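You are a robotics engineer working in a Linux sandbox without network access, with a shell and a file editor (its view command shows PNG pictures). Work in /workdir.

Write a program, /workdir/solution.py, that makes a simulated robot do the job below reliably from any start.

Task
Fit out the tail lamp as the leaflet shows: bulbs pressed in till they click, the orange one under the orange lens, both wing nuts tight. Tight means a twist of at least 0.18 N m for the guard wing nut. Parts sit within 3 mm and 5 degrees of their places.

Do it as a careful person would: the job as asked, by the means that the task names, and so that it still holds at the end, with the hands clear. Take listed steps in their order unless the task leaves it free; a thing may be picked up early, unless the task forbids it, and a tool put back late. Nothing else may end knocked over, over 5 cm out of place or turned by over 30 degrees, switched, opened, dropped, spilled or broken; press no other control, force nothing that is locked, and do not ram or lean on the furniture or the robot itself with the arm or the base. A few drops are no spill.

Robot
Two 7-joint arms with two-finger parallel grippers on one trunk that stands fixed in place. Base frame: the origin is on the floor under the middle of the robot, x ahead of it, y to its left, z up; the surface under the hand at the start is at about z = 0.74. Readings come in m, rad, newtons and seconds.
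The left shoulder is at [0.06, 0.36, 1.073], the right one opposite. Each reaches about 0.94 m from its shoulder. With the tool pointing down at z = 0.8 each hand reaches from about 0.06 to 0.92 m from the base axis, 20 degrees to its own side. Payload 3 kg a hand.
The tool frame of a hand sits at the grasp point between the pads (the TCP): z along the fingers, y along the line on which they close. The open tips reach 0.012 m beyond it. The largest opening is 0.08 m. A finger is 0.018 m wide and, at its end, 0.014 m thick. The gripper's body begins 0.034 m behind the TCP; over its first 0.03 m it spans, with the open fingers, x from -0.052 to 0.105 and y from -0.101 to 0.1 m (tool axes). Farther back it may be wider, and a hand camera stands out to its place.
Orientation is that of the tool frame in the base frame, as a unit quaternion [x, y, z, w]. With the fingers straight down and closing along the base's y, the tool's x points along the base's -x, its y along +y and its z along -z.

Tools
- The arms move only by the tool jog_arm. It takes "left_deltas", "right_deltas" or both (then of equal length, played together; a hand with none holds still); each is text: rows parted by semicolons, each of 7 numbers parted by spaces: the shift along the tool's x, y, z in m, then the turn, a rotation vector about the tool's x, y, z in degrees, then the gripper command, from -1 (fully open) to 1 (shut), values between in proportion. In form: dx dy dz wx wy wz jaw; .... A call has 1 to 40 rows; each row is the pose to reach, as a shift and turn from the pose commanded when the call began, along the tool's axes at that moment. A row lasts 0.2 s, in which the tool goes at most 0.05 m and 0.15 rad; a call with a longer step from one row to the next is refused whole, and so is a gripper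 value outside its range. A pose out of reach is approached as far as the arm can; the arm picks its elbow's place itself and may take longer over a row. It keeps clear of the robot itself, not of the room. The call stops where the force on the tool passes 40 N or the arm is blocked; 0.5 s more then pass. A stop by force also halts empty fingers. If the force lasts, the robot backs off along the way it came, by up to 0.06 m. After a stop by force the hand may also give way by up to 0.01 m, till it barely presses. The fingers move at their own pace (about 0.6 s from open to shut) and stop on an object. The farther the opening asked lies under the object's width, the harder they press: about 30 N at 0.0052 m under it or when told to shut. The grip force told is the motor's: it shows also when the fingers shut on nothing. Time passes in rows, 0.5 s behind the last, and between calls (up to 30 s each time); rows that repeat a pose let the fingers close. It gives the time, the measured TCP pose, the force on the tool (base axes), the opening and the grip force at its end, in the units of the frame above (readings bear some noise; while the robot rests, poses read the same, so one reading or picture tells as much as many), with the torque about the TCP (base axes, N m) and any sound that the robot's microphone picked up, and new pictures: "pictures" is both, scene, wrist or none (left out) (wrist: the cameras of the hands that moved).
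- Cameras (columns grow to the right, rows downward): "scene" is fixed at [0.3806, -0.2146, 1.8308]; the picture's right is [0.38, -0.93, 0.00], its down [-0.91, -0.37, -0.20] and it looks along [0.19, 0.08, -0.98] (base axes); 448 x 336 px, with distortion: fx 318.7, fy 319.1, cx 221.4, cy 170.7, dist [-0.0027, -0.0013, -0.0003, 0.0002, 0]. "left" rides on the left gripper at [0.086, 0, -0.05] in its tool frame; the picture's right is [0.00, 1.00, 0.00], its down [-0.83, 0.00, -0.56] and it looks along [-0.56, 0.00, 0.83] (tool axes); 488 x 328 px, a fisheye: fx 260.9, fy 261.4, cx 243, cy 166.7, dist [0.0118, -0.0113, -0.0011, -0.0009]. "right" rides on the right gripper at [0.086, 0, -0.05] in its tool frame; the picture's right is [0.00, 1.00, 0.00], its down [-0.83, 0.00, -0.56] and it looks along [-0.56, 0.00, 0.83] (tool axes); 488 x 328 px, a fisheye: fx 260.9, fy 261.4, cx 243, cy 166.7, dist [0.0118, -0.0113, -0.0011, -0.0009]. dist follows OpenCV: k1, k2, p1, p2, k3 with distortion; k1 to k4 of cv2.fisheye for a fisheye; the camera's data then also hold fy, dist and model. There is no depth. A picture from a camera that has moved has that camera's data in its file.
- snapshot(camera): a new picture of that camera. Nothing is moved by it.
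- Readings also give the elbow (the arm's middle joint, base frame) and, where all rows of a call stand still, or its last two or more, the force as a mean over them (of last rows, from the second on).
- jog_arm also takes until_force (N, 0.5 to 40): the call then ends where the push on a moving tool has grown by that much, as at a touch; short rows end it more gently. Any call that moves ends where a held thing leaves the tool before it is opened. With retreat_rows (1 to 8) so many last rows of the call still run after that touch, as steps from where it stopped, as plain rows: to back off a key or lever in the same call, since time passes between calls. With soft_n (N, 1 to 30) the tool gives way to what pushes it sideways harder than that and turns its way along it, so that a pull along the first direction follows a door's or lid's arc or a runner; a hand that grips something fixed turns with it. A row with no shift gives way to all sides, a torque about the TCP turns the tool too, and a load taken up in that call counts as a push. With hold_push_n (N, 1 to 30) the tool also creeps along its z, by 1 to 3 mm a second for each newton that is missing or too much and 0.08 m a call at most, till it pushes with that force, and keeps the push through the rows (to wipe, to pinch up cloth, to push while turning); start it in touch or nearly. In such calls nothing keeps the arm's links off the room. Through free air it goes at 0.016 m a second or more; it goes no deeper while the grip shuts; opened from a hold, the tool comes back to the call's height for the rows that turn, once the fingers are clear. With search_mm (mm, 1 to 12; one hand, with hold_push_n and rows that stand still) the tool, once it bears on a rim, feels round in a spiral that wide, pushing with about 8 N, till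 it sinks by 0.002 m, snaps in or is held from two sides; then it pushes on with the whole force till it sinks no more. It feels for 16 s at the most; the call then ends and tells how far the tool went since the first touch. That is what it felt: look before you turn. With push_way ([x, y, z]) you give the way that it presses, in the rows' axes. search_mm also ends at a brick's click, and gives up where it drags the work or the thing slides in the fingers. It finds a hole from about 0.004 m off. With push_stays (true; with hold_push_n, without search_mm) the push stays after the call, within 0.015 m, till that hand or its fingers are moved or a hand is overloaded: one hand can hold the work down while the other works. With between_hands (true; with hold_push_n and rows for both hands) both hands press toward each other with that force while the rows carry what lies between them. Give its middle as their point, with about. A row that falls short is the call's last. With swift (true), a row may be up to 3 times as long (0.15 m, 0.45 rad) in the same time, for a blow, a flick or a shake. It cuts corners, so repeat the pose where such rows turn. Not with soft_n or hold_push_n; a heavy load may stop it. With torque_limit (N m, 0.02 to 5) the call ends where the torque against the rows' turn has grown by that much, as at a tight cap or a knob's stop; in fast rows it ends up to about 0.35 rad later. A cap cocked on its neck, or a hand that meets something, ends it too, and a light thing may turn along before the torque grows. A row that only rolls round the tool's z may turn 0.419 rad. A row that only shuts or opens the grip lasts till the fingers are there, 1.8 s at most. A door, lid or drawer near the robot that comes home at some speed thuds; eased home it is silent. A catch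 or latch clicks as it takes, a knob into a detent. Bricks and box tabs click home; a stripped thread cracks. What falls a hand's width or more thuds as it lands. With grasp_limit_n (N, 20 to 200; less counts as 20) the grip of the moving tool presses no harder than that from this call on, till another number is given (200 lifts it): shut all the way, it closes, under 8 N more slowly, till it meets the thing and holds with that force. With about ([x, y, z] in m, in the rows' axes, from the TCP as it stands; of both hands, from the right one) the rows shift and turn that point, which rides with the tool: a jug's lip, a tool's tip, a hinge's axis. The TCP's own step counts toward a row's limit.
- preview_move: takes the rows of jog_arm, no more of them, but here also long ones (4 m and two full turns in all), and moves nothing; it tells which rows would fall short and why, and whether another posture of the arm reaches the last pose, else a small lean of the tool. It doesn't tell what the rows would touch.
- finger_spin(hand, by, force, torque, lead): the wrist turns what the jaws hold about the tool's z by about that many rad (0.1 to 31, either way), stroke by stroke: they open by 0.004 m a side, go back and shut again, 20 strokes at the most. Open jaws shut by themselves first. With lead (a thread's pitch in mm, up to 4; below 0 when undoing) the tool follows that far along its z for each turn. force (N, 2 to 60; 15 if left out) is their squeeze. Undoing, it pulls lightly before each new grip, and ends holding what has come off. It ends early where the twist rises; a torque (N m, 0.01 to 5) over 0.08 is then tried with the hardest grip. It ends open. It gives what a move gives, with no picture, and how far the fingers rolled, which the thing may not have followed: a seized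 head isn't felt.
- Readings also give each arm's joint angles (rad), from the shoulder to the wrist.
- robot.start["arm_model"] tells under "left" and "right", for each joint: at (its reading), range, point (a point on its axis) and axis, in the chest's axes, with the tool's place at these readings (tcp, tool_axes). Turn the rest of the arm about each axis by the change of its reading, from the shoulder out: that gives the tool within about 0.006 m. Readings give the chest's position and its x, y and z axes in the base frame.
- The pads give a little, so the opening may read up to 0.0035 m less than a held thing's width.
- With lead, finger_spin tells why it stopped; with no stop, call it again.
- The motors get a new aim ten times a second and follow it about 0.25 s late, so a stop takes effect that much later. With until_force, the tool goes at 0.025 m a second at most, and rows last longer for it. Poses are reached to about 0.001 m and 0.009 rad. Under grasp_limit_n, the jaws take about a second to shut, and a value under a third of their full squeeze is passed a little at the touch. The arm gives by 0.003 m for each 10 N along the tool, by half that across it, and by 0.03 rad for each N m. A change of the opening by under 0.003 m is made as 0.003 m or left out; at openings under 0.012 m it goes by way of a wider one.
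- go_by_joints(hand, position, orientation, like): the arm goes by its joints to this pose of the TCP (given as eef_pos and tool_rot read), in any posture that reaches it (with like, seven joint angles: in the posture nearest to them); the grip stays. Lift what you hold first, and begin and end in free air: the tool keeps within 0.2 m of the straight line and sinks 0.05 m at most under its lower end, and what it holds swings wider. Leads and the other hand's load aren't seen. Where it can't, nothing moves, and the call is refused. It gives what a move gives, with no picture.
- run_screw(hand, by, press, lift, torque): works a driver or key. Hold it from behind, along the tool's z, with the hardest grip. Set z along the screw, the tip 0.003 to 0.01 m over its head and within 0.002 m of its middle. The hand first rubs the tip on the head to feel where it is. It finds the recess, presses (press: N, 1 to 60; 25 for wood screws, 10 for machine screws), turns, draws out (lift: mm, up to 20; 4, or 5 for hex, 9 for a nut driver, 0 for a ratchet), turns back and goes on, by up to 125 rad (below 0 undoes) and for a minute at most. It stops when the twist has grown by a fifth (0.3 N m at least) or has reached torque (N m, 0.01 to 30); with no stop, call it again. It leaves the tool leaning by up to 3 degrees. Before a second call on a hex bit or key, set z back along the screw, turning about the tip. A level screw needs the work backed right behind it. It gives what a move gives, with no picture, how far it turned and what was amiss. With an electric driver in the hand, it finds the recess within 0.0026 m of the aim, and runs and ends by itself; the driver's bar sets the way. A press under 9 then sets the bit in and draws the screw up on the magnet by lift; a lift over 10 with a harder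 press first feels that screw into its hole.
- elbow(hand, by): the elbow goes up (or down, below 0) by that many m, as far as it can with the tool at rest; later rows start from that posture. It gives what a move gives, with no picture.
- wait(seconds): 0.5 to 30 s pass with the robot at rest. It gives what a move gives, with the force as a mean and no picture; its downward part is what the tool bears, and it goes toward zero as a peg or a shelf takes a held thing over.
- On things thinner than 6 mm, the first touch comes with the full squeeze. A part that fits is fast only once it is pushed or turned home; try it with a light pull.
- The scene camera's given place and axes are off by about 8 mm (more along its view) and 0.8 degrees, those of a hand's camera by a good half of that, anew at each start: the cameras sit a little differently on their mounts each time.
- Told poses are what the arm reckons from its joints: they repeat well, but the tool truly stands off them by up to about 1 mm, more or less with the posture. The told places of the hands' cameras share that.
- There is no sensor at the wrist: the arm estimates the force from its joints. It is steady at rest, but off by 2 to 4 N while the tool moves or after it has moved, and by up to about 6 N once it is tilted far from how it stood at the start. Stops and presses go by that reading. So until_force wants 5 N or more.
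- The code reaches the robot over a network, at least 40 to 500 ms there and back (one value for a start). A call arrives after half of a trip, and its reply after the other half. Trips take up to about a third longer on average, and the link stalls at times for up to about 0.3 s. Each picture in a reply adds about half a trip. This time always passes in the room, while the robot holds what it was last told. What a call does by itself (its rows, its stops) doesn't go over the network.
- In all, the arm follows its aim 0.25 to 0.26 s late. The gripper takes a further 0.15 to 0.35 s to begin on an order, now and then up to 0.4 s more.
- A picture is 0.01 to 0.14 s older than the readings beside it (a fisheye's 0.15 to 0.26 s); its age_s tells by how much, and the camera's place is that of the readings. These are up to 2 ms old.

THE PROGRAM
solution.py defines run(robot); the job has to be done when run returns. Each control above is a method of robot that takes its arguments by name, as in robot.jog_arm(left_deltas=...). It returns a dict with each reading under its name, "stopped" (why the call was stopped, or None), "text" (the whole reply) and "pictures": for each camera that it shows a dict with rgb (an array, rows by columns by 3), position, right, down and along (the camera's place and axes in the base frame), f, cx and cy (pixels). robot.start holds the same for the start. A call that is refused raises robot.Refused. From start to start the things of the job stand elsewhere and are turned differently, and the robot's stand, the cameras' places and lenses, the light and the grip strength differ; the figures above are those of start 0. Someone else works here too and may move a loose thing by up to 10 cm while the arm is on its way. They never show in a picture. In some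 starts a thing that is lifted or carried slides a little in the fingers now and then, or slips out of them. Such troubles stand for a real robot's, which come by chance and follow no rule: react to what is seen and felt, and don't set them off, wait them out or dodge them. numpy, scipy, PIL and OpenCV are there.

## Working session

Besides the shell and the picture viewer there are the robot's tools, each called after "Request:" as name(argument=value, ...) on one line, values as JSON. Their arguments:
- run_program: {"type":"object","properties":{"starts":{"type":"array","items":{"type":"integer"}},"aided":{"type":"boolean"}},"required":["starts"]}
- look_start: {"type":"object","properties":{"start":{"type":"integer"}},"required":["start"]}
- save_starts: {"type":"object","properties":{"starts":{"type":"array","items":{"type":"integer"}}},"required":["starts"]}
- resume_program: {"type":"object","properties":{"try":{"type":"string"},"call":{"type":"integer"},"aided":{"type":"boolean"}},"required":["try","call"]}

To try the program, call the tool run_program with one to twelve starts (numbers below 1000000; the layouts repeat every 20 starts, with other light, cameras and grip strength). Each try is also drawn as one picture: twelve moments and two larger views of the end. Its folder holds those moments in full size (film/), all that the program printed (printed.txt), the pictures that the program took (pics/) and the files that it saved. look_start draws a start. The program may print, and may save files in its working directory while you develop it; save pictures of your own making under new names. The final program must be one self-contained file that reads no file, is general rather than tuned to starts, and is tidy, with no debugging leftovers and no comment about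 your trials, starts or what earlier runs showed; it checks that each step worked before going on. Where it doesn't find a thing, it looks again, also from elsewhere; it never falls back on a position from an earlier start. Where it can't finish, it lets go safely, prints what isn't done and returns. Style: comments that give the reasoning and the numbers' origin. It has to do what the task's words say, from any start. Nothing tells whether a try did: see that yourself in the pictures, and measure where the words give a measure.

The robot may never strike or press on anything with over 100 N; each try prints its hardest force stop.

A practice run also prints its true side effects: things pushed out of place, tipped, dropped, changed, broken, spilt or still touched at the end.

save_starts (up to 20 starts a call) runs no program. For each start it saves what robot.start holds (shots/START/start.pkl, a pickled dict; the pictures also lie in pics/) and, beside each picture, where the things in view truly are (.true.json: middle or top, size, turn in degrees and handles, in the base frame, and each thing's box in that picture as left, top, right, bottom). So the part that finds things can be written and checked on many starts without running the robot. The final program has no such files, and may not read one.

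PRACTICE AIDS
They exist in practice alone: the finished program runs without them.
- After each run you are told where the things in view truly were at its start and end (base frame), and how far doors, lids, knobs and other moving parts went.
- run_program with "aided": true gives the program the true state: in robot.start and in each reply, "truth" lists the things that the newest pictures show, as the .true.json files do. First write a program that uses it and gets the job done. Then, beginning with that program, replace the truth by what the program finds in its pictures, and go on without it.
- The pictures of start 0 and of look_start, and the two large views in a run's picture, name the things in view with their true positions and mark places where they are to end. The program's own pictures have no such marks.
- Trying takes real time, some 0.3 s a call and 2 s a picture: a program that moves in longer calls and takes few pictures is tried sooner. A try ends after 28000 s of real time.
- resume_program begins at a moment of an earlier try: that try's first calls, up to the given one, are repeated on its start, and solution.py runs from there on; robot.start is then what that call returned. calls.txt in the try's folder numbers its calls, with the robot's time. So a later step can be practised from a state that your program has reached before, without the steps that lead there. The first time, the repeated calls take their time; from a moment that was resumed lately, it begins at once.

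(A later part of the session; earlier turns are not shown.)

```bash
cd /workdir && cat runs/027_start0/log.txt | cut -c1-220 | head -150; wc -l src/*.py
```

```text
[  984    0] == tighten_nut  call 601
[  990    5]     nut seen [-3.8 -0.7 -1.2] yaw 23 wing nut at [0.5995 0.1471 0.8117] tilt 1 m0.82 roll -0 | err [ 0.5  0.1 -1.3] true tilt 0 yaw 24.0
[ 1003   19]     shut left 0.0028 18.4 z 0.8272 F [1.0, 0.0, 0.1]
[ 1006   40]       roll 189 z 0.8268 ff 18.2 w 0.0028 Tz 0.02 [2.2, 3.0, 2.1]
[ 1014   57]     shut left 0.0028 18.5 z 0.8254 F [1.2, 0.4, 0.5]
[ 1016   80]       roll 180 z 0.8249 ff 18.9 w 0.0028 Tz 0.22 [2.4, 2.3, 0.0]
[ 1024   98]     shut left 0.0028 18.2 z 0.8253 F [-0.7, 2.9, 0.8]
[ 1027  123]       roll 179 z 0.8247 ff 18.9 w 0.0028 Tz 0.09 [0.7, 4.9, -0.2]
[ 1035  145]     shut left 0.0028 18.6 z 0.8249 F [3.0, 2.0, 0.7]
[ 1037  174]       roll 180 z 0.8246 ff 18.7 w 0.0028 Tz 0.05 [4.0, 2.3, -0.7]
[ 1046  202]     shut left 0.0028 18.1 z 0.8247 F [0.2, 0.8, 3.1]
[ 1048  232]       roll 180 z 0.8246 ff 18.0 w 0.0024 Tz 0.09 [-0.1, 2.2, 2.8]
[ 1055  257]     shut left 0.0052 20.4 z 0.8236 F [0.4, 2.6, -0.3]
[ 1057  282]       roll 26 z 0.8234 ff 17.9 w 0.0052 Tz 0.13 [0.7, 3.6, -0.2]
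[ 1058  300]       roll 26 z 0.8235 ff 18.6 w 0.0056 Tz 0.22 [3.1, 4.8, 1.1]
[ 1060  318]       roll 26 z 0.8237 ff 18.0 w 0.0056 Tz 0.1 [1.6, 6.4, 0.0]
[ 1061  335]       roll 26 z 0.8237 ff 18.4 w 0.0056 Tz 0.16 [1.0, 5.1, -0.2]
[ 1062  352]       roll 26 z 0.8238 ff 18.4 w 0.0056 Tz 0.09 [2.2, 3.9, -0.7]
[ 1063  370]       roll 26 z 0.8238 ff 17.9 w 0.0056 Tz 0.04 [3.1, 6.4, -0.4]
[ 1065  388]       roll 26 z 0.8239 ff 17.0 w 0.0056 Tz 0.05 [0.0, 4.6, -1.5]
[ 1073  426]     shut left 0.0052 18.2 z 0.8234 F [0.2, 1.0, -0.9]
[ 1074  442]       roll 26 z 0.8236 ff 18.1 w 0.0056 Tz 0.08 [1.2, 2.1, 0.1]
[ 1075  459]       roll 26 z 0.8235 ff 18.1 w 0.0056 Tz 0.1 [0.2, 2.2, 2.5]
[ 1077  475]       roll 26 z 0.8234 ff 18.3 w 0.0056 Tz 0.27 [3.9, 1.6, 2.7]
[ 1078  491]       roll 26 z 0.8233 ff 18.3 w 0.0056 Tz 0.13 [3.2, 2.5, 3.5]
[ 1079  508]       roll 26 z 0.8232 ff 18.4 w 0.0056 Tz -0.05 [3.4, 2.5, 2.8]
[ 1080  527]       roll 26 z 0.8231 ff 18.2 w 0.0056 Tz 0.07 [4.3, 3.1, 2.3]
[ 1082  545]       roll 26 z 0.8231 ff 18.3 w 0.0056 Tz 0.22 [5.3, 0.5, 1.7]
[ 1090  587]     shut left 0.0052 17.9 z 0.8227 F [0.6, 1.0, -0.4]
[ 1091  605]       roll 26 z 0.8227 ff 18.2 w 0.0056 Tz 0.17 [-0.2, 3.0, 0.8]
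[ 1092  623]       roll 26 z 0.8227 ff 17.9 w 0.0056 Tz 0.21 [1.4, 4.2, -0.6]
[ 1094  642]       roll 26 z 0.8229 ff 18.2 w 0.0056 Tz 0.2 [1.0, 4.8, -0.8]
[ 1095  660]       roll 26 z 0.8227 ff 18.4 w 0.0056 Tz 0.1 [1.9, 3.0, 1.1]
[ 1096  678]       roll 26 z 0.8227 ff 18.2 w 0.0056 Tz 0.07 [4.1, 2.6, 1.2]
[ 1098  695]       roll 26 z 0.8227 ff 17.8 w 0.0056 Tz 0.02 [2.7, -0.9, 0.8]
[ 1099  712]       roll 26 z 0.8226 ff 18.3 w 0.0056 Tz 0.03 [2.5, -1.5, 2.0]
[ 1107  746]     shut left 0.0052 18.1 z 0.8222 F [0.6, 1.3, 0.7]
[ 1108  763]       roll 26 z 0.8222 ff 18.1 w 0.0056 Tz 0.12 [1.0, 0.7, 0.5]
[ 1110  781]       roll 26 z 0.8221 ff 18.6 w 0.0056 Tz 0.04 [-0.7, 3.7, 0.5]
[ 1111  798]       roll 26 z 0.8221 ff 18.5 w 0.0056 Tz 0.01 [0.0, 1.0, 1.7]
[ 1112  816]       roll 26 z 0.8221 ff 18.9 w 0.0056 Tz 0.05 [-0.2, 0.0, 0.9]
[ 1113  833]       roll 26 z 0.8221 ff 18.2 w 0.0056 Tz 0.07 [0.4, 0.4, -1.1]
[ 1114  851]       roll 26 z 0.8222 ff 18.1 w 0.0056 Tz -0.06 [1.8, -0.6, -0.6]
[ 1116  870]       roll 26 z 0.8222 ff 18.1 w 0.0056 Tz 0.2 [-2.1, 3.0, 0.4]
[ 1123  897]     shut left 0.0052 20.0 z 0.8211 F [0.5, 1.7, -0.3]
[ 1125  936]       roll 26 z 0.8212 ff 17.4 w 0.0052 Tz -0.02 [0.3, 0.9, -0.2]
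[ 1127  955]       roll 26 z 0.8216 ff 16.7 w 0.0056 Tz 0.23 [1.1, 1.5, -3.3]
[ 1128  974]       roll 26 z 0.8221 ff 17.6 w 0.0056 Tz 0.13 [0.2, 1.2, -1.2]
[ 1129  994]       roll 26 z 0.8224 ff 17.9 w 0.0056 Tz -0.06 [-0.1, 0.2, 0.1]
[ 1130 1013]       roll 26 z 0.8225 ff 17.7 w 0.0056 Tz -0.02 [-0.7, 0.8, -0.6]
[ 1132 1031]       roll 26 z 0.8224 ff 17.3 w 0.0056 Tz 0.19 [-0.8, 1.4, 1.6]
[ 1133 1052]       roll 26 z 0.8219 ff 17.7 w 0.0056 Tz 0.16 [-0.6, 2.7, 4.0]
[ 1142 1110]     shut left 0.0052 18.3 z 0.8211 F [0.8, 1.2, -0.6]
[ 1144 1128]       roll 26 z 0.8212 ff 18.4 w 0.0056 Tz 0.14 [-1.0, 3.9, -0.6]
[ 1145 1146]       roll 26 z 0.8213 ff 18.2 w 0.0056 Tz 0.16 [-0.5, 5.1, 0.2]
[ 1147 1174]       roll 26 z 0.8211 ff 18.6 w 0.0056 Tz 0.11 [1.7, 1.0, -2.1]
[ 1148 1192]       roll 26 z 0.8216 ff 18.0 w 0.0056 Tz 0.09 [1.1, -0.4, -3.6]
[ 1150 1210]       roll 26 z 0.8221 ff 18.5 w 0.0056 Tz -0.01 [-2.8, 0.6, -0.7]
[ 1151 1229]       roll 26 z 0.8224 ff 18.1 w 0.0056 Tz 0.08 [-3.2, -0.2, -0.5]
[ 1152 1247]       roll 26 z 0.8224 ff 18.1 w 0.0056 Tz -0.05 [-1.6, 0.4, 1.4]
[ 1161 1280]     shut left 0.0052 18.3 z 0.8206 F [1.1, 1.9, 0.6]
[ 1162 1296]       roll 26 z 0.8207 ff 19.0 w 0.0056 Tz 0.07 [-1.0, 3.3, 0.6]
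[ 1164 1315]       roll 26 z 0.8209 ff 18.5 w 0.0056 Tz 0.15 [-1.7, 1.9, 0.3]
[ 1165 1331]       roll 26 z 0.8210 ff 18.5 w 0.0056 Tz 0.1 [-1.2, 5.3, -2.6]
[ 1166 1347]       roll 26 z 0.8215 ff 18.6 w 0.0056 Tz -0.02 [0.4, 1.4, -4.4]
[ 1167 1362]       roll 26 z 0.8221 ff 17.6 w 0.0056 Tz 0.14 [-3.1, 0.7, -3.4]
[ 1168 1378]       roll 26 z 0.8222 ff 18.4 w 0.0056 Tz 0.23 [-4.5, 0.1, -1.0]
[ 1170 1393]       roll 26 z 0.8222 ff 19.0 w 0.0056 Tz 0.45 [-4.8, 2.8, -0.2]
[ 1179 1441]     shut left 0.0056 18.1 z 0.8220 F [1.3, 0.3, 0.7]
[ 1180 1457]       roll 26 z 0.8220 ff 17.2 w 0.0088 Tz 0.43 [-1.3, 3.3, 2.7]
[ 1184 1475] == start_nut  call 717
[ 1193 1483]   inspect left ['wing nut at [0.686  0.2699 0.7589] tilt 90 m0.88 roll -17 | err [-0.   0.9 -0.1] true tilt 90 yaw 113.0']
[ 1193 1483]   pick left wing nut call 723 tcp [0.6865 0.2704 0.765 ] lean 0 open 32 w 20 cost 7.0 feel 0
[ 1204 1493]     shut left 0.016 22.0 z 0.7648 F [0.6, 1.2, 0.1]
[ 1205 1496]   lay_down left wing nut lean False call 729
[ 1212 1505]     lowered left over -0.0 xy err [0.8 0.1] at [0.4742 0.2508 0.7528]
[ 1221 1512]   inspect left ['wing nut at [0.4751 0.2489 0.7469] tilt 90 m0.85 roll -17 | err [ 0.1  0.9 -0.1] true tilt 90 yaw 100.0']
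[ 1221 1513]   pick left wing nut call 740 tcp [0.4751 0.2489 0.753 ] lean 0 open 28 w 20 cost 4.0 feel 0
[ 1232 1521]     shut left 0.0172 23.7 z 0.7534 F [1.2, 0.9, -0.4]
[ 1234 1522]   lay_down left wing nut lean False call 746
[ 1239 1530]     lowered left over -0.1 xy err [-0.1  0.5] at [0.4734 0.2507 0.7534]
[ 1248 1537]   inspect left ['wing nut at [0.4731 0.2515 0.7469] tilt 90 m0.89 roll -18 | err [ 0.1  1.5 -0.1] true tilt 90 yaw 82.0']
[ 1248 1537]   pick left wing nut call 756 tcp [0.4722 0.2528 0.7543] lean 9 open 28 w 17 cost 0.0 feel 0
[ 1259 1545]     shut left 0.0168 21.2 z 0.7546 F [0.7, 1.2, -0.5]
[ 1260 1546]   hand_over call 763
[ 1275 1560]     shut right 0.0304 30.0 z 0.9628 F [-3.6, 0.0, -0.9]
[ 1278 1563]   lay_down right wing nut lean 20 call 771
[ 1286 1572]     lowered right over -0.7 xy err [ 0.6 -0.5] at [ 0.4232 -0.0303  0.7591]
[ 1297 1579]   inspect right ['wing nut at [ 0.4226 -0.0324  0.7495] tilt 0 m0.84 roll 0 | err [0.6 0.6 0.5] true tilt 0 yaw 9.0']
[ 1297 1579]   pick right wing nut call 782 tcp [ 0.4226 -0.0324  0.7625] lean 0 open 16 w 3 cost 0.0 feel 0
[ 1307 1586]     shut right 0.0028 29.7 z 0.7621 F [-0.3, -0.2, -0.6]
[ 1318 1606]     lowered right over -8.1 xy err [0.1 0.2] at [ 0.6024 -0.2061  0.8341]
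[ 1324 1638] == tighten_nut  call 796
[ 1330 1644]     nut seen [-0.2  0.9  0.7] yaw 152 wing nut at [ 0.6026 -0.205   0.8135] tilt 1 m0.78 roll 1 | err [-0.4  1.   0.5] true tilt 0 yaw -29.0
[ 1342 1658]     shut right 0.0024 19.0 z 0.8279 F [-3.3, -3.1, 1.3]
[ 1345 1676]       roll 191 z 0.8274 ff 18.6 w 0.0024 Tz 0.02 [1.2, -4.0, -1.3]
[ 1354 1698]     shut right 0.0024 18.2 z 0.8279 F [-4.3, -1.3, 0.3]
[ 1356 1716]       roll 180 z 0.8273 ff 18.9 w 0.0024 Tz 0.07 [0.1, -3.4, 1.4]
[ 1365 1738]     shut right 0.0024 18.4 z 0.8268 F [-5.1, -1.8, 0.7]
[ 1368 1759]       roll 179 z 0.8261 ff 18.4 w 0.0024 Tz 0.0 [0.4, -3.6, 0.6]
[ 1376 1777]     shut right 0.0024 18.2 z 0.8259 F [-1.3, -0.6, -0.5]
[ 1378 1800]       roll 180 z 0.8256 ff 17.3 w 0.0024 Tz 0.18 [-0.6, -2.9, 0.9]
[ 1387 1819]     shut right 0.0024 18.0 z 0.8255 F [-3.9, 0.1, 0.9]
[ 1389 1842]       roll 180 z 0.8253 ff 18.6 w 0.0024 Tz 0.12 [-0.6, -2.8, 1.1]
[ 1397 1856]     shut right 0.0024 29.5 z 0.8261 F [-1.5, -1.3, -0.9]
[ 1399 1878]       roll 180 z 0.8255 ff 18.2 w 0.0024 Tz 0.09 [0.4, -1.5, 0.0]
[ 1407 1892]     shut right 0.0024 29.0 z 0.8254 F [-2.2, -1.2, -0.2]
[ 1410 1913]       roll 180 z 0.8249 ff 19.4 w 0.0024 Tz 0.1 [0.8, -3.0, 0.8]
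[ 1417 1926]     shut right 0.0024 29.8 z 0.8249 F [-3.9, -1.4, 3.0]
[ 1420 1953]       roll 180 z 0.8249 ff 18.7 w 0.0024 Tz 0.12 [-4.9, -4.2, 2.7]
[ 1427 1984]     shut right 0.0052 19.6 z 0.8232 F [-2.3, -1.8, 0.4]
[ 1430 2019]       roll 26 z 0.8233 ff 17.9 w 0.0056 Tz 0.06 [-1.5, 0.6, -3.2]
[ 1432 2040]       roll 26 z 0.8256 ff 16.8 w 0.0024 Tz 0.06 [2.0, 2.4, -3.4]
[ 1433 2050]       roll 26 z 0.8255 ff 16.3 w 0.0024 Tz 0.07 [0.2, -0.6, 1.0]
[ 1434 2060]       roll 26 z 0.8254 ff 16.3 w 0.0024 Tz 0.21 [2.7, -0.9, 5.5]
[ 1436 2070]       roll 26 z 0.8255 ff 16.4 w 0.0024 Tz 0.01 [4.8, -2.9, 5.7]
[ 1437 2081]       roll 26 z 0.8252 ff 16.0 w 0.0028 Tz 0.18 [5.4, -3.9, 8.3]
[ 1438 2093]       roll 26 z 0.8252 ff 16.6 w 0.0028 Tz 0.15 [5.6, -6.9, 12.6]
[ 1445 2135] Trouble: the fingers did not get down beside the nut's wings.
[ 1445 2135] RECOVER call 857
[ 1469 2161] survey missing [('wing nut', 1)] call 876
[ 1469 2161] == tighten_nut  call 876
[ 1478 2168]     nut seen [0.1 0.3 0.1] yaw -13 wing nut at [ 0.6027 -0.2047  0.8091] tilt 0 m0.77 roll 0 | err [-0.3  1.3  1.1] true tilt 0 yaw 167.0
[ 1490 2197]     shut right 0.0052 18.1 z 0.8233 F [-2.7, -1.5, 0.8]
[ 1492 2216]       roll 26 z 0.8233 ff 18.1 w 0.0056 Tz 0.06 [-1.4, -1.7, -0.7]
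[ 1493 2234]       roll 26 z 0.8233 ff 18.3 w 0.0056 Tz 0.07 [1.3, -4.5, 0.2]
[ 1494 2251]       roll 26 z 0.8234 ff 18.4 w 0.0056 Tz 0.22 [0.8, -4.2, -1.4]
[ 1496 2268]       roll 26 z 0.8235 ff 17.9 w 0.0056 Tz 0.12 [-0.6, -3.9, 0.2]
[ 1497 2284]       roll 26 z 0.8236 ff 18.5 w 0.0056 Tz 0.2 [4.9, -6.2, -1.3]
[ 1498 2302]       roll 26 z 0.8237 ff 18.3 w 0.0056 Tz 0.27 [-1.4, -6.4, 0.6]
[ 1499 2319]       roll 26 z 0.8237 ff 17.8 w 0.0056 Tz 0.2 [2.8, -7.5, -1.5]
[ 1500 2335]       roll 26 z 0.8237 ff 19.3 w 0.0056 Tz 0.3 [-2.2, -8.9, -0.6]
[ 1509 2374]     shut right 0.0056 18.3 z 0.8229 F [-2.3, -4.4, 0.7]
[ 1510 2391]       roll 26 z 0.8230 ff 18.8 w 0.0056 Tz 0.15 [-6.5, -6.6, 1.8]
[ 1512 2413]       roll 26 z 0.8229 ff 17.4 w 0.006 Tz 0.3 [-10.5, -8.6, 2.8]
[ 1513 2430]       roll 26 z 0.8229 ff 16.7 w 0.006 Tz 0.22 [-9.8, -7.3, 0.1]
[ 1514 2444]       roll 26 z 0.8228 ff 18.1 w 0.0064 Tz 0.36 [-4.2, -4.9, -0.8]
[ 1516 2456]       roll 26 z 0.8230 ff 19.0 w 0.0064 Tz 0.39 [-0.1, -4.5, -1.0]
[ 1517 2467]       roll 26 z 0.8231 ff 20.4 w 0.0068 Tz 0.47 [4.3, -3.6, 0.1]
[ 1519 2480]       roll 26 z 0.8230 ff 17.9 w 0.0092 Tz 0.51 [1.5, -4.4, -0.2]
[ 1525 2494] END 909
  137 src/a_base.py
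  101 src/ba_view.py
  228 src/bb_parts.py
  243 src/c_hand.py
   93 src/d_lamp.py
  127 src/e_bench.py
  145 src/f_grasps.py
  253 src/g_worker.py
  317 src/h_steps.py
   13 src/z_run.py
 1657 total
```

```bash
cd /workdir && cat src/a_base.py src/ba_view.py src/bb_parts.py
```

```text
"""Fit out the tail lamp in the leaflet's order: bulbs, reflector bowls, lenses, guard, wing nuts."""
from contextlib import suppress
from dataclasses import dataclass
from functools import cached_property, lru_cache
from itertools import chain, islice, product

import cv2
import numpy as np
from scipy.optimize import least_squares
from scipy.spatial.transform import Rotation

# ------------------------------------------------------------------------------------------------
# Geometry. Lengths are in metres and angles in degrees.
# ------------------------------------------------------------------------------------------------

MM = 0.001
X, Y, Z = np.eye(3)
DOWN = np.diag([-1.0, 1.0, -1.0])  # fingers straight down, camera on the robot's side


def unit(v):
    return np.asarray(v, float) / max(np.linalg.norm(v), 1e-12)


def turn(axis, degrees):
    return Rotation.from_rotvec(np.radians(degrees) * unit(axis)).as_matrix()


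def way(degrees):
    """The level direction with this bearing."""
    return turn(Z, degrees)[:, 0]


def bearing(v):
    return np.degrees(np.arctan2(v[1], v[0]))


def angle_between(a, b):
    return np.degrees(np.arccos(np.clip(unit(a) @ unit(b), -1, 1)))


def wrap(degrees, period=360):
    return (degrees + period / 2) % period - period / 2


def frame(x, z):
    """The axes whose z is as given and whose x lies nearest to the one given."""
    z = unit(z)
    x = unit(x - z * (x @ z))
    return np.column_stack([x, np.cross(z, x), z])


def tool(yaw, lean=0.0, toward=0.0):
    """DOWN turned by yaw, then leant so that the fingers point that far toward a bearing."""
    return turn(way(toward - 90), lean) @ turn(Z, yaw) @ DOWN


def level_distance(a, b):
    return np.hypot(a[0] - b[0], a[1] - b[1])


def across(v, line):
    """How far v reaches square to the line."""
    return np.linalg.norm(np.cross(v, unit(line)))


def at_height(point, z):
    return np.array([point[0], point[1], z])


@dataclass(eq=False)
class Block:
    """A box whose edges along its own z are rounded; fully rounded, it is a cylinder."""
    centre: np.ndarray
    axes: np.ndarray
    half: np.ndarray
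    rounding: float = 0.0

    def placed(self, origin, axes):
        return Block(origin + axes @ self.centre, axes @ self.axes, self.half, self.rounding)

    def grown(self, margin):
        return Block(self.centre, self.axes, self.half + margin, self.rounding)

    def distance(self, points):
        """From the points to the block; below 0 inside it."""
        q = np.abs((points - self.centre) @ self.axes) - self.half
        x, y = q[..., 0] + self.rounding, q[..., 1] + self.rounding
        side = np.hypot(np.maximum(x, 0), np.maximum(y, 0)) + np.minimum(np.maximum(x, y), 0) - self.rounding
        end = q[..., 2]
        return np.hypot(np.maximum(side, 0), np.maximum(end, 0)) + np.minimum(np.maximum(side, end), 0)

    def crossed(self, origin, rays):
        """Which of the rays (3 by n) from the origin meet the box."""
        start = (origin - self.centre) @ self.axes
        rate = 1 / (self.axes.T.astype(np.float32) @ rays + 1e-12)
        middle = rate * -start[:, None].astype(np.float32)
        spread = np.abs(rate) * self.half[:, None].astype(np.float32)
        return np.maximum((middle - spread).max(0), 0) < (middle + spread).min(0)

    def skin(self, step):
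        """Points all over the surface, about a step apart."""
        lines = [np.linspace(-h, h, int(np.ceil(2 * h / step)) + 1) for h in self.half]
        local = np.stack(np.meshgrid(*lines), -1).reshape(-1, 3)
        local = local[np.isclose(np.abs(local), self.half).any(1)]
        core = np.clip(local[:, :2], self.rounding - self.half[:2], self.half[:2] - self.rounding)
        out = local[:, :2] - core
        local[:, :2] = core + out * np.minimum(1, self.rounding / (np.hypot(*out.T) + 1e-12))[:, None]
        return self.centre + local @ self.axes.T


def block(xs, ys, zs, rounding=0):
    """A block from its bounds in mm."""
    bounds = np.array([xs, ys, zs]) * MM
    return Block(bounds.mean(1), np.eye(3), np.ptp(bounds, axis=1) / 2, rounding * MM)


def distances(points, blocks, cap):
    """From each point to the nearest block, up to the cap."""
    flat = points.reshape(-1, 3)
    nearest = np.full(len(flat), cap)
    for b in blocks:
        bound, near = np.abs(b.axes) @ b.half + cap, np.arange(len(flat))
        for axis in (2, 1, 0):
            near = near[np.abs(flat[near, axis] - b.centre[axis]) < bound[axis]]
        nearest[near] = np.minimum(nearest[near], b.distance(flat[near]))
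    return nearest.reshape(points.shape[:-1])


class Trouble(Exception):
    """One attempt at a step went wrong; the step looks again and may be tried anew."""


class Refusal(Trouble):
    """The robot would not make a move, and stands as before."""


# ------------------------------------------------------------------------------------------------
# Pictures
# ------------------------------------------------------------------------------------------------

CAMERA_AT = np.array([0.086, 0.0, -0.05])  # place and line of sight of a hand camera, tool axes
CAMERA_ALONG = np.array([-0.5625, 0.0, 0.8268])


class View:
    """A fisheye picture of a hand's camera, with that camera's calibration applied."""

    def __init__(self, picture, mount, dark_grey, bias):
        self.rgb = picture["rgb"].astype(np.float32)
        self.focal = np.array([picture["f"], picture["fy"]])
        self.centre = np.array([picture["cx"], picture["cy"]])
        self.bend = np.append(picture["dist"][::-1], 1.0)
        self.told_place = picture["position"] - bias
        told = np.column_stack([picture["right"], picture["down"], picture["along"]])
        self.told_axes = Rotation.from_matrix(told).as_matrix()
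        self.hidden = np.zeros(self.rgb.shape[:2], np.uint8)  # 1 where something else is in the way
        self.calibrate(mount, dark_grey)

    def calibrate(self, mount, dark_grey):
        """`mount` corrects the camera's told place (shift, turn); `dark_grey` is the housing's colour."""
        self.place = self.told_place + self.told_axes @ mount[:3]
        self.axes = self.told_axes @ Rotation.from_rotvec(mount[3:]).as_matrix()
        self.dark_grey, self.maps = dark_grey, {}

    def pixels(self, points):
        q = (np.asarray(points) - self.place) @ self.axes
        off_axis = np.hypot(q[..., 0], q[..., 1]) + 1e-12
        theta = np.arctan2(off_axis, q[..., 2])
        bent = theta * np.polyval(self.bend, np.minimum(theta * theta, 1.7))
        return q[..., :2] * (bent / off_axis)[..., None] * self.focal + self.centre

    def sample(self, image, points):
        """The image's values at a 2-D array of points in space; 0 outside the picture."""
        return lookup(image, self.pixels(points))

    @cached_property
    def rays(self):
        """The line of sight of every pixel in the camera's axes, 3 by n."""
        rows, columns = np.indices(self.hidden.shape).reshape(2, -1)
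        m = (np.column_stack([columns, rows]) - self.centre) / self.focal
        theta = bent = np.hypot(*m.T) + 1e-12
        for _ in range(3):
            theta = bent / np.polyval(self.bend, theta * theta)
        return np.vstack([m.T * np.sin(theta) / bent, np.cos(theta)]).astype(np.float32)

    def hide(self, blocks):
        for b in blocks:
            in_view = b.placed(-self.place @ self.axes, self.axes.T)
            self.hidden |= in_view.crossed(np.zeros(3), self.rays).reshape(self.hidden.shape)

    def unlikeness(self, colour):
        """How far each pixel is from a colour: about 0 on the part, over 2 on the wood round it.

        Colours are log ratios, with the housing as 0. In `warm` (red over blue) grey things lie
        within 0.1 of 0, the table at 0.2 to 0.45, the board near 0.5 and orange plastic over 1.
        """
        if colour not in self.maps:
            smooth = cv2.GaussianBlur(self.rgb, (0, 0), 0.6)
            r, g, b = np.log(smooth / self.dark_grey + 0.06).astype(np.float32).transpose(2, 0, 1)
            warm = r - b
            grey = excess(warm, 0.04, 0.1) + excess(0.55, b, 0.2)
            orange = excess(1.25, warm, 0.28) + excess(r - g, 0.62, 0.1) + excess(0.9, r, 0.3)
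            glint = excess(230, smooth.min(2), 20)  # burnt out, so without a colour
            self.maps[colour] = np.minimum(6, {
                "grey": grey,
                "white": excess(warm, 0.04, 0.1) + excess(0.75, b, 0.2),
                "orange": orange,
                "orange and grey": cv2.morphologyEx(np.minimum(grey, orange), cv2.MORPH_OPEN, np.ones((3, 3))),
                "mirror": excess(warm, 0.08, 0.1) + excess(0.4, b, 0.4),
                "red": excess(0.9, r - g, 0.2),
                "brass": np.minimum(excess(0.35, (g - b) - 2 * (r - g), 0.12), glint),
            }[colour])
        return self.maps[colour]

    def likeness(self, colour):
        """+1 where a pixel has this colour, -1 where it hasn't, 0 where the view is blocked."""
        return np.clip(1.4 - self.unlikeness(colour), -1, 1) * (self.hidden == 0)


def excess(value, bound, scale):
    return np.maximum(value - bound, 0) / scale


def lookup(image, pixels):
    if pixels.size == 0:
        return np.zeros(pixels.shape[:-1], image.dtype)
    pixels = pixels.astype(np.float32)
    return cv2.remap(image, pixels[..., 0], pixels[..., 1], cv2.INTER_LINEAR)


def grid(centre, half_x, half_y, step):
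    """A level lattice of points: rows run along x and columns along y."""
    gx, gy = np.meshgrid(np.arange(-half_x, half_x + 1e-9, step),
                         np.arange(-half_y, half_y + 1e-9, step), indexing="ij")
    return np.stack([gx, gy, 0 * gx], -1) + centre


# ------------------------------------------------------------------------------------------------
# The parts' shapes (in mm, measured from pictures and with the fingers), and their fit to pictures
# ------------------------------------------------------------------------------------------------

SOCKET_YS = (0.126, 0.042, -0.042, -0.126)  # along the lamp, from its left end
STUD_Y = 0.177


def turned(*rings, y=0):
    """The corners of a round body, from (radius, height) pairs."""
    circle = np.exp(2j * np.pi * np.arange(32) / 32)
    return np.array([(r * c.real, y + r * c.imag, z) for r, z in rings for c in circle]) * MM


def box(xs, ys, zs):
    return np.array(list(product(xs, ys, zs)), float) * MM


def wing(side):
    edge = ((6, -8.5), (11.7, -4.5), (16, 2.3), (15.2, 7.3), (12.6, 9.5), (8, 6.8), (5.1, 0))
    return np.array([(side * x, y, z) for x, z in edge for y in (-1.5, 1.5)]) * MM


def guard_pieces():
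    """Plate, holes and bar. Long pieces are cut up, since a fisheye bends their edges."""
    plate = [box((-40, 40), (y, y + 44), (-19, -17)) for y in range(-176, 176, 44)]
    ends = [np.vstack([turned((12, -19), (12, -17), y=y) + [x, 0, 0] for x in (-0.028, 0.028)]) for y in (-176, 176)]
    holes = [turned((29.3, -18), y=y / MM) for y in SOCKET_YS]
    bar = [box((-7, 7), (y, y + 40), (13, 19)) for y in range(-140, 140, 40)]
    return [(c, 1) for c in plate + ends] + [(c, 0) for c in holes] + [(c, 1) for c in bar]


@dataclass(eq=False)
class Kind:
    """A kind of part. Its frame has its origin in its middle and z up as it sits in the lamp."""
    name: str
    count: int
    colour: str  # of its outline
    mark: str  # the colour that tells it from other kinds
    pieces: list  # convex bodies, as (corners, 1), and holes through those before, as (corners, 0)
    blocks: list  # what the hands must keep clear of
    rests: list  # how it can lie: (axes, height of its middle over the surface)
    yaws: range  # the turns at which it is looked for
    jolts: list  # turns in its own frame that lead from one likely wrong fit to the right one
    least_fill: float = -0.1  # see Part.filled
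    grip: float = 25  # N


def bulb_kind(name, count, colour, mark, least_fill):
    glass = turned((7.5, -7), (9.8, -3), (10, 0), (10, 14), (8.9, 18.5), (5.2, 22), (0, 23))
    pieces = [(box((-7.5, 7.5), (-1.7, 1.7), (-23, -12)), 1), (turned((10, -12.5), (10, -7)), 1), (glass, 1)]
    blocks = [block((-10, 10), (-10, 10), (-12.5, 22), 10), block((-7, 7), (-7, 7), (-23, -12), 7)]
    jolts = [turn(X, 180), turn(Z, 60), turn(Z, -60), turn(X, 180) @ turn(Z, 90), turn(X, 25), turn(X, -25)]
    return Kind(name, count, colour, mark, pieces, blocks, [(turn(Y, 90), 0.010)], range(0, 360, 20), jolts, least_fill)


def round_kind(name, count, colour, pieces, blocks, height):
    jolts = [turn(way(b), 16) for b in range(0, 360, 90)]
    return Kind(name, count, colour, colour, pieces, blocks, [(np.eye(3), height)], range(1), jolts)


def lens_kind(colour, count):
    pieces = [(turned((28.5, -15.5), (28.5, -9), (26, 11.5), (14, 14.6), (0, 15.5)), 1),
              (turned((33, -10), (33, -8)), 1)]
    blocks = [block((-28.5, 28.5), (-28.5, 28.5), (-15.5, 15.5), 28.5), block((-33, 33), (-33, 33), (-10, -8), 33)]
    return round_kind(f"{colour} lens", count, colour, pieces, blocks, 0.0155)


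CLEAR_BULB = bulb_kind("clear bulb", 3, "grey", "grey", -0.1)
ORANGE_BULB = bulb_kind("orange bulb", 1, "orange and grey", "orange", -0.5)
ORANGE_LENS, RED_LENS, WHITE_LENS = lens_kind("orange", 1), lens_kind("red", 2), lens_kind("white", 1)
# A bowl's outer wall mirrors the wood, so only its mouth and the hole in its floor show.
BOWL = round_kind("bowl", 4, "mirror", [(turned((29, 11)), 1), (turned((11.5, -9)), 0)],
                  [block((-29, 29), (-29, 29), (-11, 11), 29)], 0.011)
GUARD = Kind("guard", 1, "grey", "grey", guard_pieces(),
             [block((-40, 40), (-188, 188), (-19, -17), 12), block((-7, 7), (-140, 140), (-17, 19))],
             [(np.eye(3), 0.019)], range(-90, 90, 3), [], grip=60)
# A nut lies on its body and one wing tip, rolled by 18 degrees, or on both tips, or stands on its base.
NUT = Kind("wing nut", 2, "brass", "brass", [(turned((6.9, -9.5), (6.9, 0)), 1), (wing(1), 1), (wing(-1), 1)],
           [block((-7, 7), (-7, 7), (-9.5, 0), 7), block((-16, 16), (-1.5, 1.5), (-5, 9.5))],
           [(turn(X, 90) @ turn(Z, roll), 0.007) for roll in (-18, 18)]
           + [(turn(X, 120), 0.006), (np.eye(3), 0.0095)], range(0, 360, 20),
           [turn(Z, 36), turn(Z, -36), turn(X, 45), turn(X, -45), turn(Y, 45), turn(Y, -45), turn(X, 90),
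            turn(X, -90), turn(Z, 90)])
BULBS, LENSES = (ORANGE_BULB, CLEAR_BULB), (ORANGE_LENS, RED_LENS, WHITE_LENS)
KINDS = (RED_LENS, ORANGE_LENS, GUARD, WHITE_LENS, BOWL, ORANGE_BULB, CLEAR_BULB, NUT)  # the plainest first


@dataclass(eq=False)
class Part:
    kind: Kind
    centre: np.ndarray
    axes: np.ndarray
    match: float = 0.0  # how well the pictures bear out its outline, 0 to 1

    def at(self, local):
        return self.centre + np.asarray(local) @ self.axes.T

    def placed(self, origin, axes):
        return Part(self.kind, origin + axes @ self.centre, axes @ self.axes, self.match)

    def within(self, origin, axes):
        """The same part, told in another frame."""
        return self.placed(-origin @ axes, axes.T)

    @property
    def blocks(self):
        return [b.placed(self.centre, self.axes) for b in self.kind.blocks]

    @property
    def corners(self):
        return self.at(np.vstack([corners for corners, _ in self.kind.pieces]))

    @property
    def hull(self):
        """The corners of the whole part; those of a bowl leave out its wall."""
        return self.at(turned((29, -11), (29, 11))) if self.kind is BOWL else self.corners

    @property
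    def skin(self):
        return np.vstack([b.skin(0.004) for b in self.blocks])

    @property
    def tilt(self):
        return angle_between(self.axes[:, 2], Z)

    def draw(self, shape, to_pixels):
        canvas = np.zeros(shape, np.uint8)
        for corners, solid in self.kind.pieces:
            hull = cv2.convexHull(np.round(to_pixels(self.at(corners)) * 16).astype(np.int32))
            cv2.fillConvexPoly(canvas, hull, solid, shift=4)
        return canvas

    def silhouette(self, view):
        return self.draw(view.hidden.shape, view.pixels)

    def outline(self, view):
        """Points on the part's outline as this view sees it, with their outward normals in the picture."""
        points, normals = [], []
        for corners, solid in self.kind.pieces:
            corners = self.at(corners)
            uv = view.pixels(corners)
            ring = cv2.convexHull(uv.astype(np.float32), returnPoints=False)[:, 0]
            ring = np.append(ring, ring[0])
            sides = np.diff(uv[ring], axis=0)
            lengths = np.linalg.norm(sides, axis=1) + 1e-9
            along = np.append(0, np.cumsum(lengths))
            where = np.interp(np.arange(0, along[-1] - 1e-6, 2), along, np.arange(len(ring)))
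            side, share = where.astype(int), (where % 1)[:, None]
            points.append(corners[ring[side]] * (1 - share) + corners[ring[side + 1]] * share)
            normals.append((sides / lengths[:, None])[side, ::-1] * [1, -1] * (1 if solid else -1))
        points, normals = np.concatenate(points), np.concatenate(normals)
        across = view.pixels(points)[:, None] + normals[:, None] * np.array([[-1.5], [2.5]])
        inside, outside = lookup(self.silhouette(view).astype(np.float32), across).T
        keep = (inside > 0.5) & (outside < 0.5)
        return points[keep], normals[keep]

    def edges(self, view, reach):
        """The visible outline points, their normals, and where along these the picture's edge lies.

        Gives that distance in pixels and the edge's strength from 0 to 1.
        """
        points, normals = self.outline(view)
        steps = np.arange(-reach - 2, reach + 2.01, 0.25)
        across = view.pixels(points)[:, None] + normals[:, None] * steps[:, None]
        seen = lookup(1 - view.hidden, across[:, np.abs(steps) <= 2]).all(1)
        if not seen.any():
            return points[seen], normals[seen], np.zeros(0), np.zeros(0)
        profile = cv2.GaussianBlur(lookup(view.unlikeness(self.kind.colour), across[seen]), (0, 1), 2.0)
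        rise = (profile[:, 12:-4] - profile[:, 4:-12]) * (1 - 0.3 * (steps[8:-8] / reach) ** 2)
        return points[seen], normals[seen], steps[8 + rise.argmax(1)], np.clip(rise.max(1) / 1.5 - 0.2, 0, 1)

    def visible(self, view):
        """The share of the part that lies in the picture and is not hidden."""
        return view.sample(1 - view.hidden, self.corners[None]).mean()

    def agreement(self, views):
        """The share of the visible outline that lies on an edge of the part's colour."""
        miss, strength = np.hstack([self.edges(view, 4)[2:] for view in views])
        return np.sum(np.exp(-((miss - 0.3) / 1.6) ** 2) * (strength > 0.25)) / max(len(miss), 20)

    def filled(self, views):
        """+1 if the colour that marks its kind fills the part's silhouette, -1 if there is none of it."""
        values = np.concatenate([view.likeness(self.kind.mark)[self.silhouette(view) > view.hidden] for view in views])
        return values.sum() / max(len(values), 1)


def refine(part, views, slack=(0.02, 0.02, 0.02, 30, 30, 30), frame_axes=np.eye(3)):
    """Shifts and turns the part till its outline lies on the edges of its colour in all views.

    `slack` is how far it may be off along and about the frame's axes (m, degrees). One more unknown,
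    an even swelling of the outline, keeps blur from being mistaken for nearness.
    """
    stiff = np.diag(np.r_[slack[:3], np.radians(slack[3:]), 0.1] ** -2.0)
    so_far = np.zeros(7)
    size = np.ptp(views[0].pixels(part.at(part.kind.pieces[-1][0])), axis=0).max()
    for reach in np.geomspace(np.clip(size / 7, 5, 16), 2, 7).round().tolist() + [2]:
        rows, misses, weights = [], [], []
        for view in views:
            points, normals, miss, strength = part.edges(view, reach)
            nudges = [np.broadcast_to(a, points.shape) for a in frame_axes.T]
            nudges += [np.cross(a, points - part.centre) for a in frame_axes.T]
            motion = (view.pixels(points + 1e-5 * np.array(nudges)) - view.pixels(points)) / 1e-5
            rows.append(np.column_stack([*(motion * normals).sum(2), np.ones(len(points))]))
            misses.append(miss - so_far[6])
            weights.append(strength / (1 + (misses[-1] / (0.4 * reach)) ** 2))
        rows, misses, weights = np.concatenate(rows), np.concatenate(misses), np.concatenate(weights)
        step = np.linalg.solve(rows.T * weights @ rows + stiff, rows.T * weights @ misses - stiff @ so_far)
        so_far += step
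        spin = Rotation.from_rotvec(frame_axes @ step[3:6]).as_matrix()
        part = Part(part.kind, part.centre + frame_axes @ step[:3], spin @ part.axes)
    part.match = part.agreement(views)
    return part


def settle(part, views):
    """Refines from the given pose, and from poses that are easily mistaken for the one found."""
    slack = (0.02, 0.02, 0.02, 30, 30, 30) if len(views) > 1 else (0.02, 0.02, 0.001, 5, 5, 30)
    best = refine(part, views, slack)
    bulk = (part.corners.mean(0) - part.centre) @ part.axes
    for jolt in part.kind.jolts:
        if best.match < 0.85:
            axes = best.axes @ jolt
            other = refine(Part(part.kind, best.at(bulk) - axes @ bulk, axes), views, slack)
            best = other if other.match > best.match else best
    return best
```

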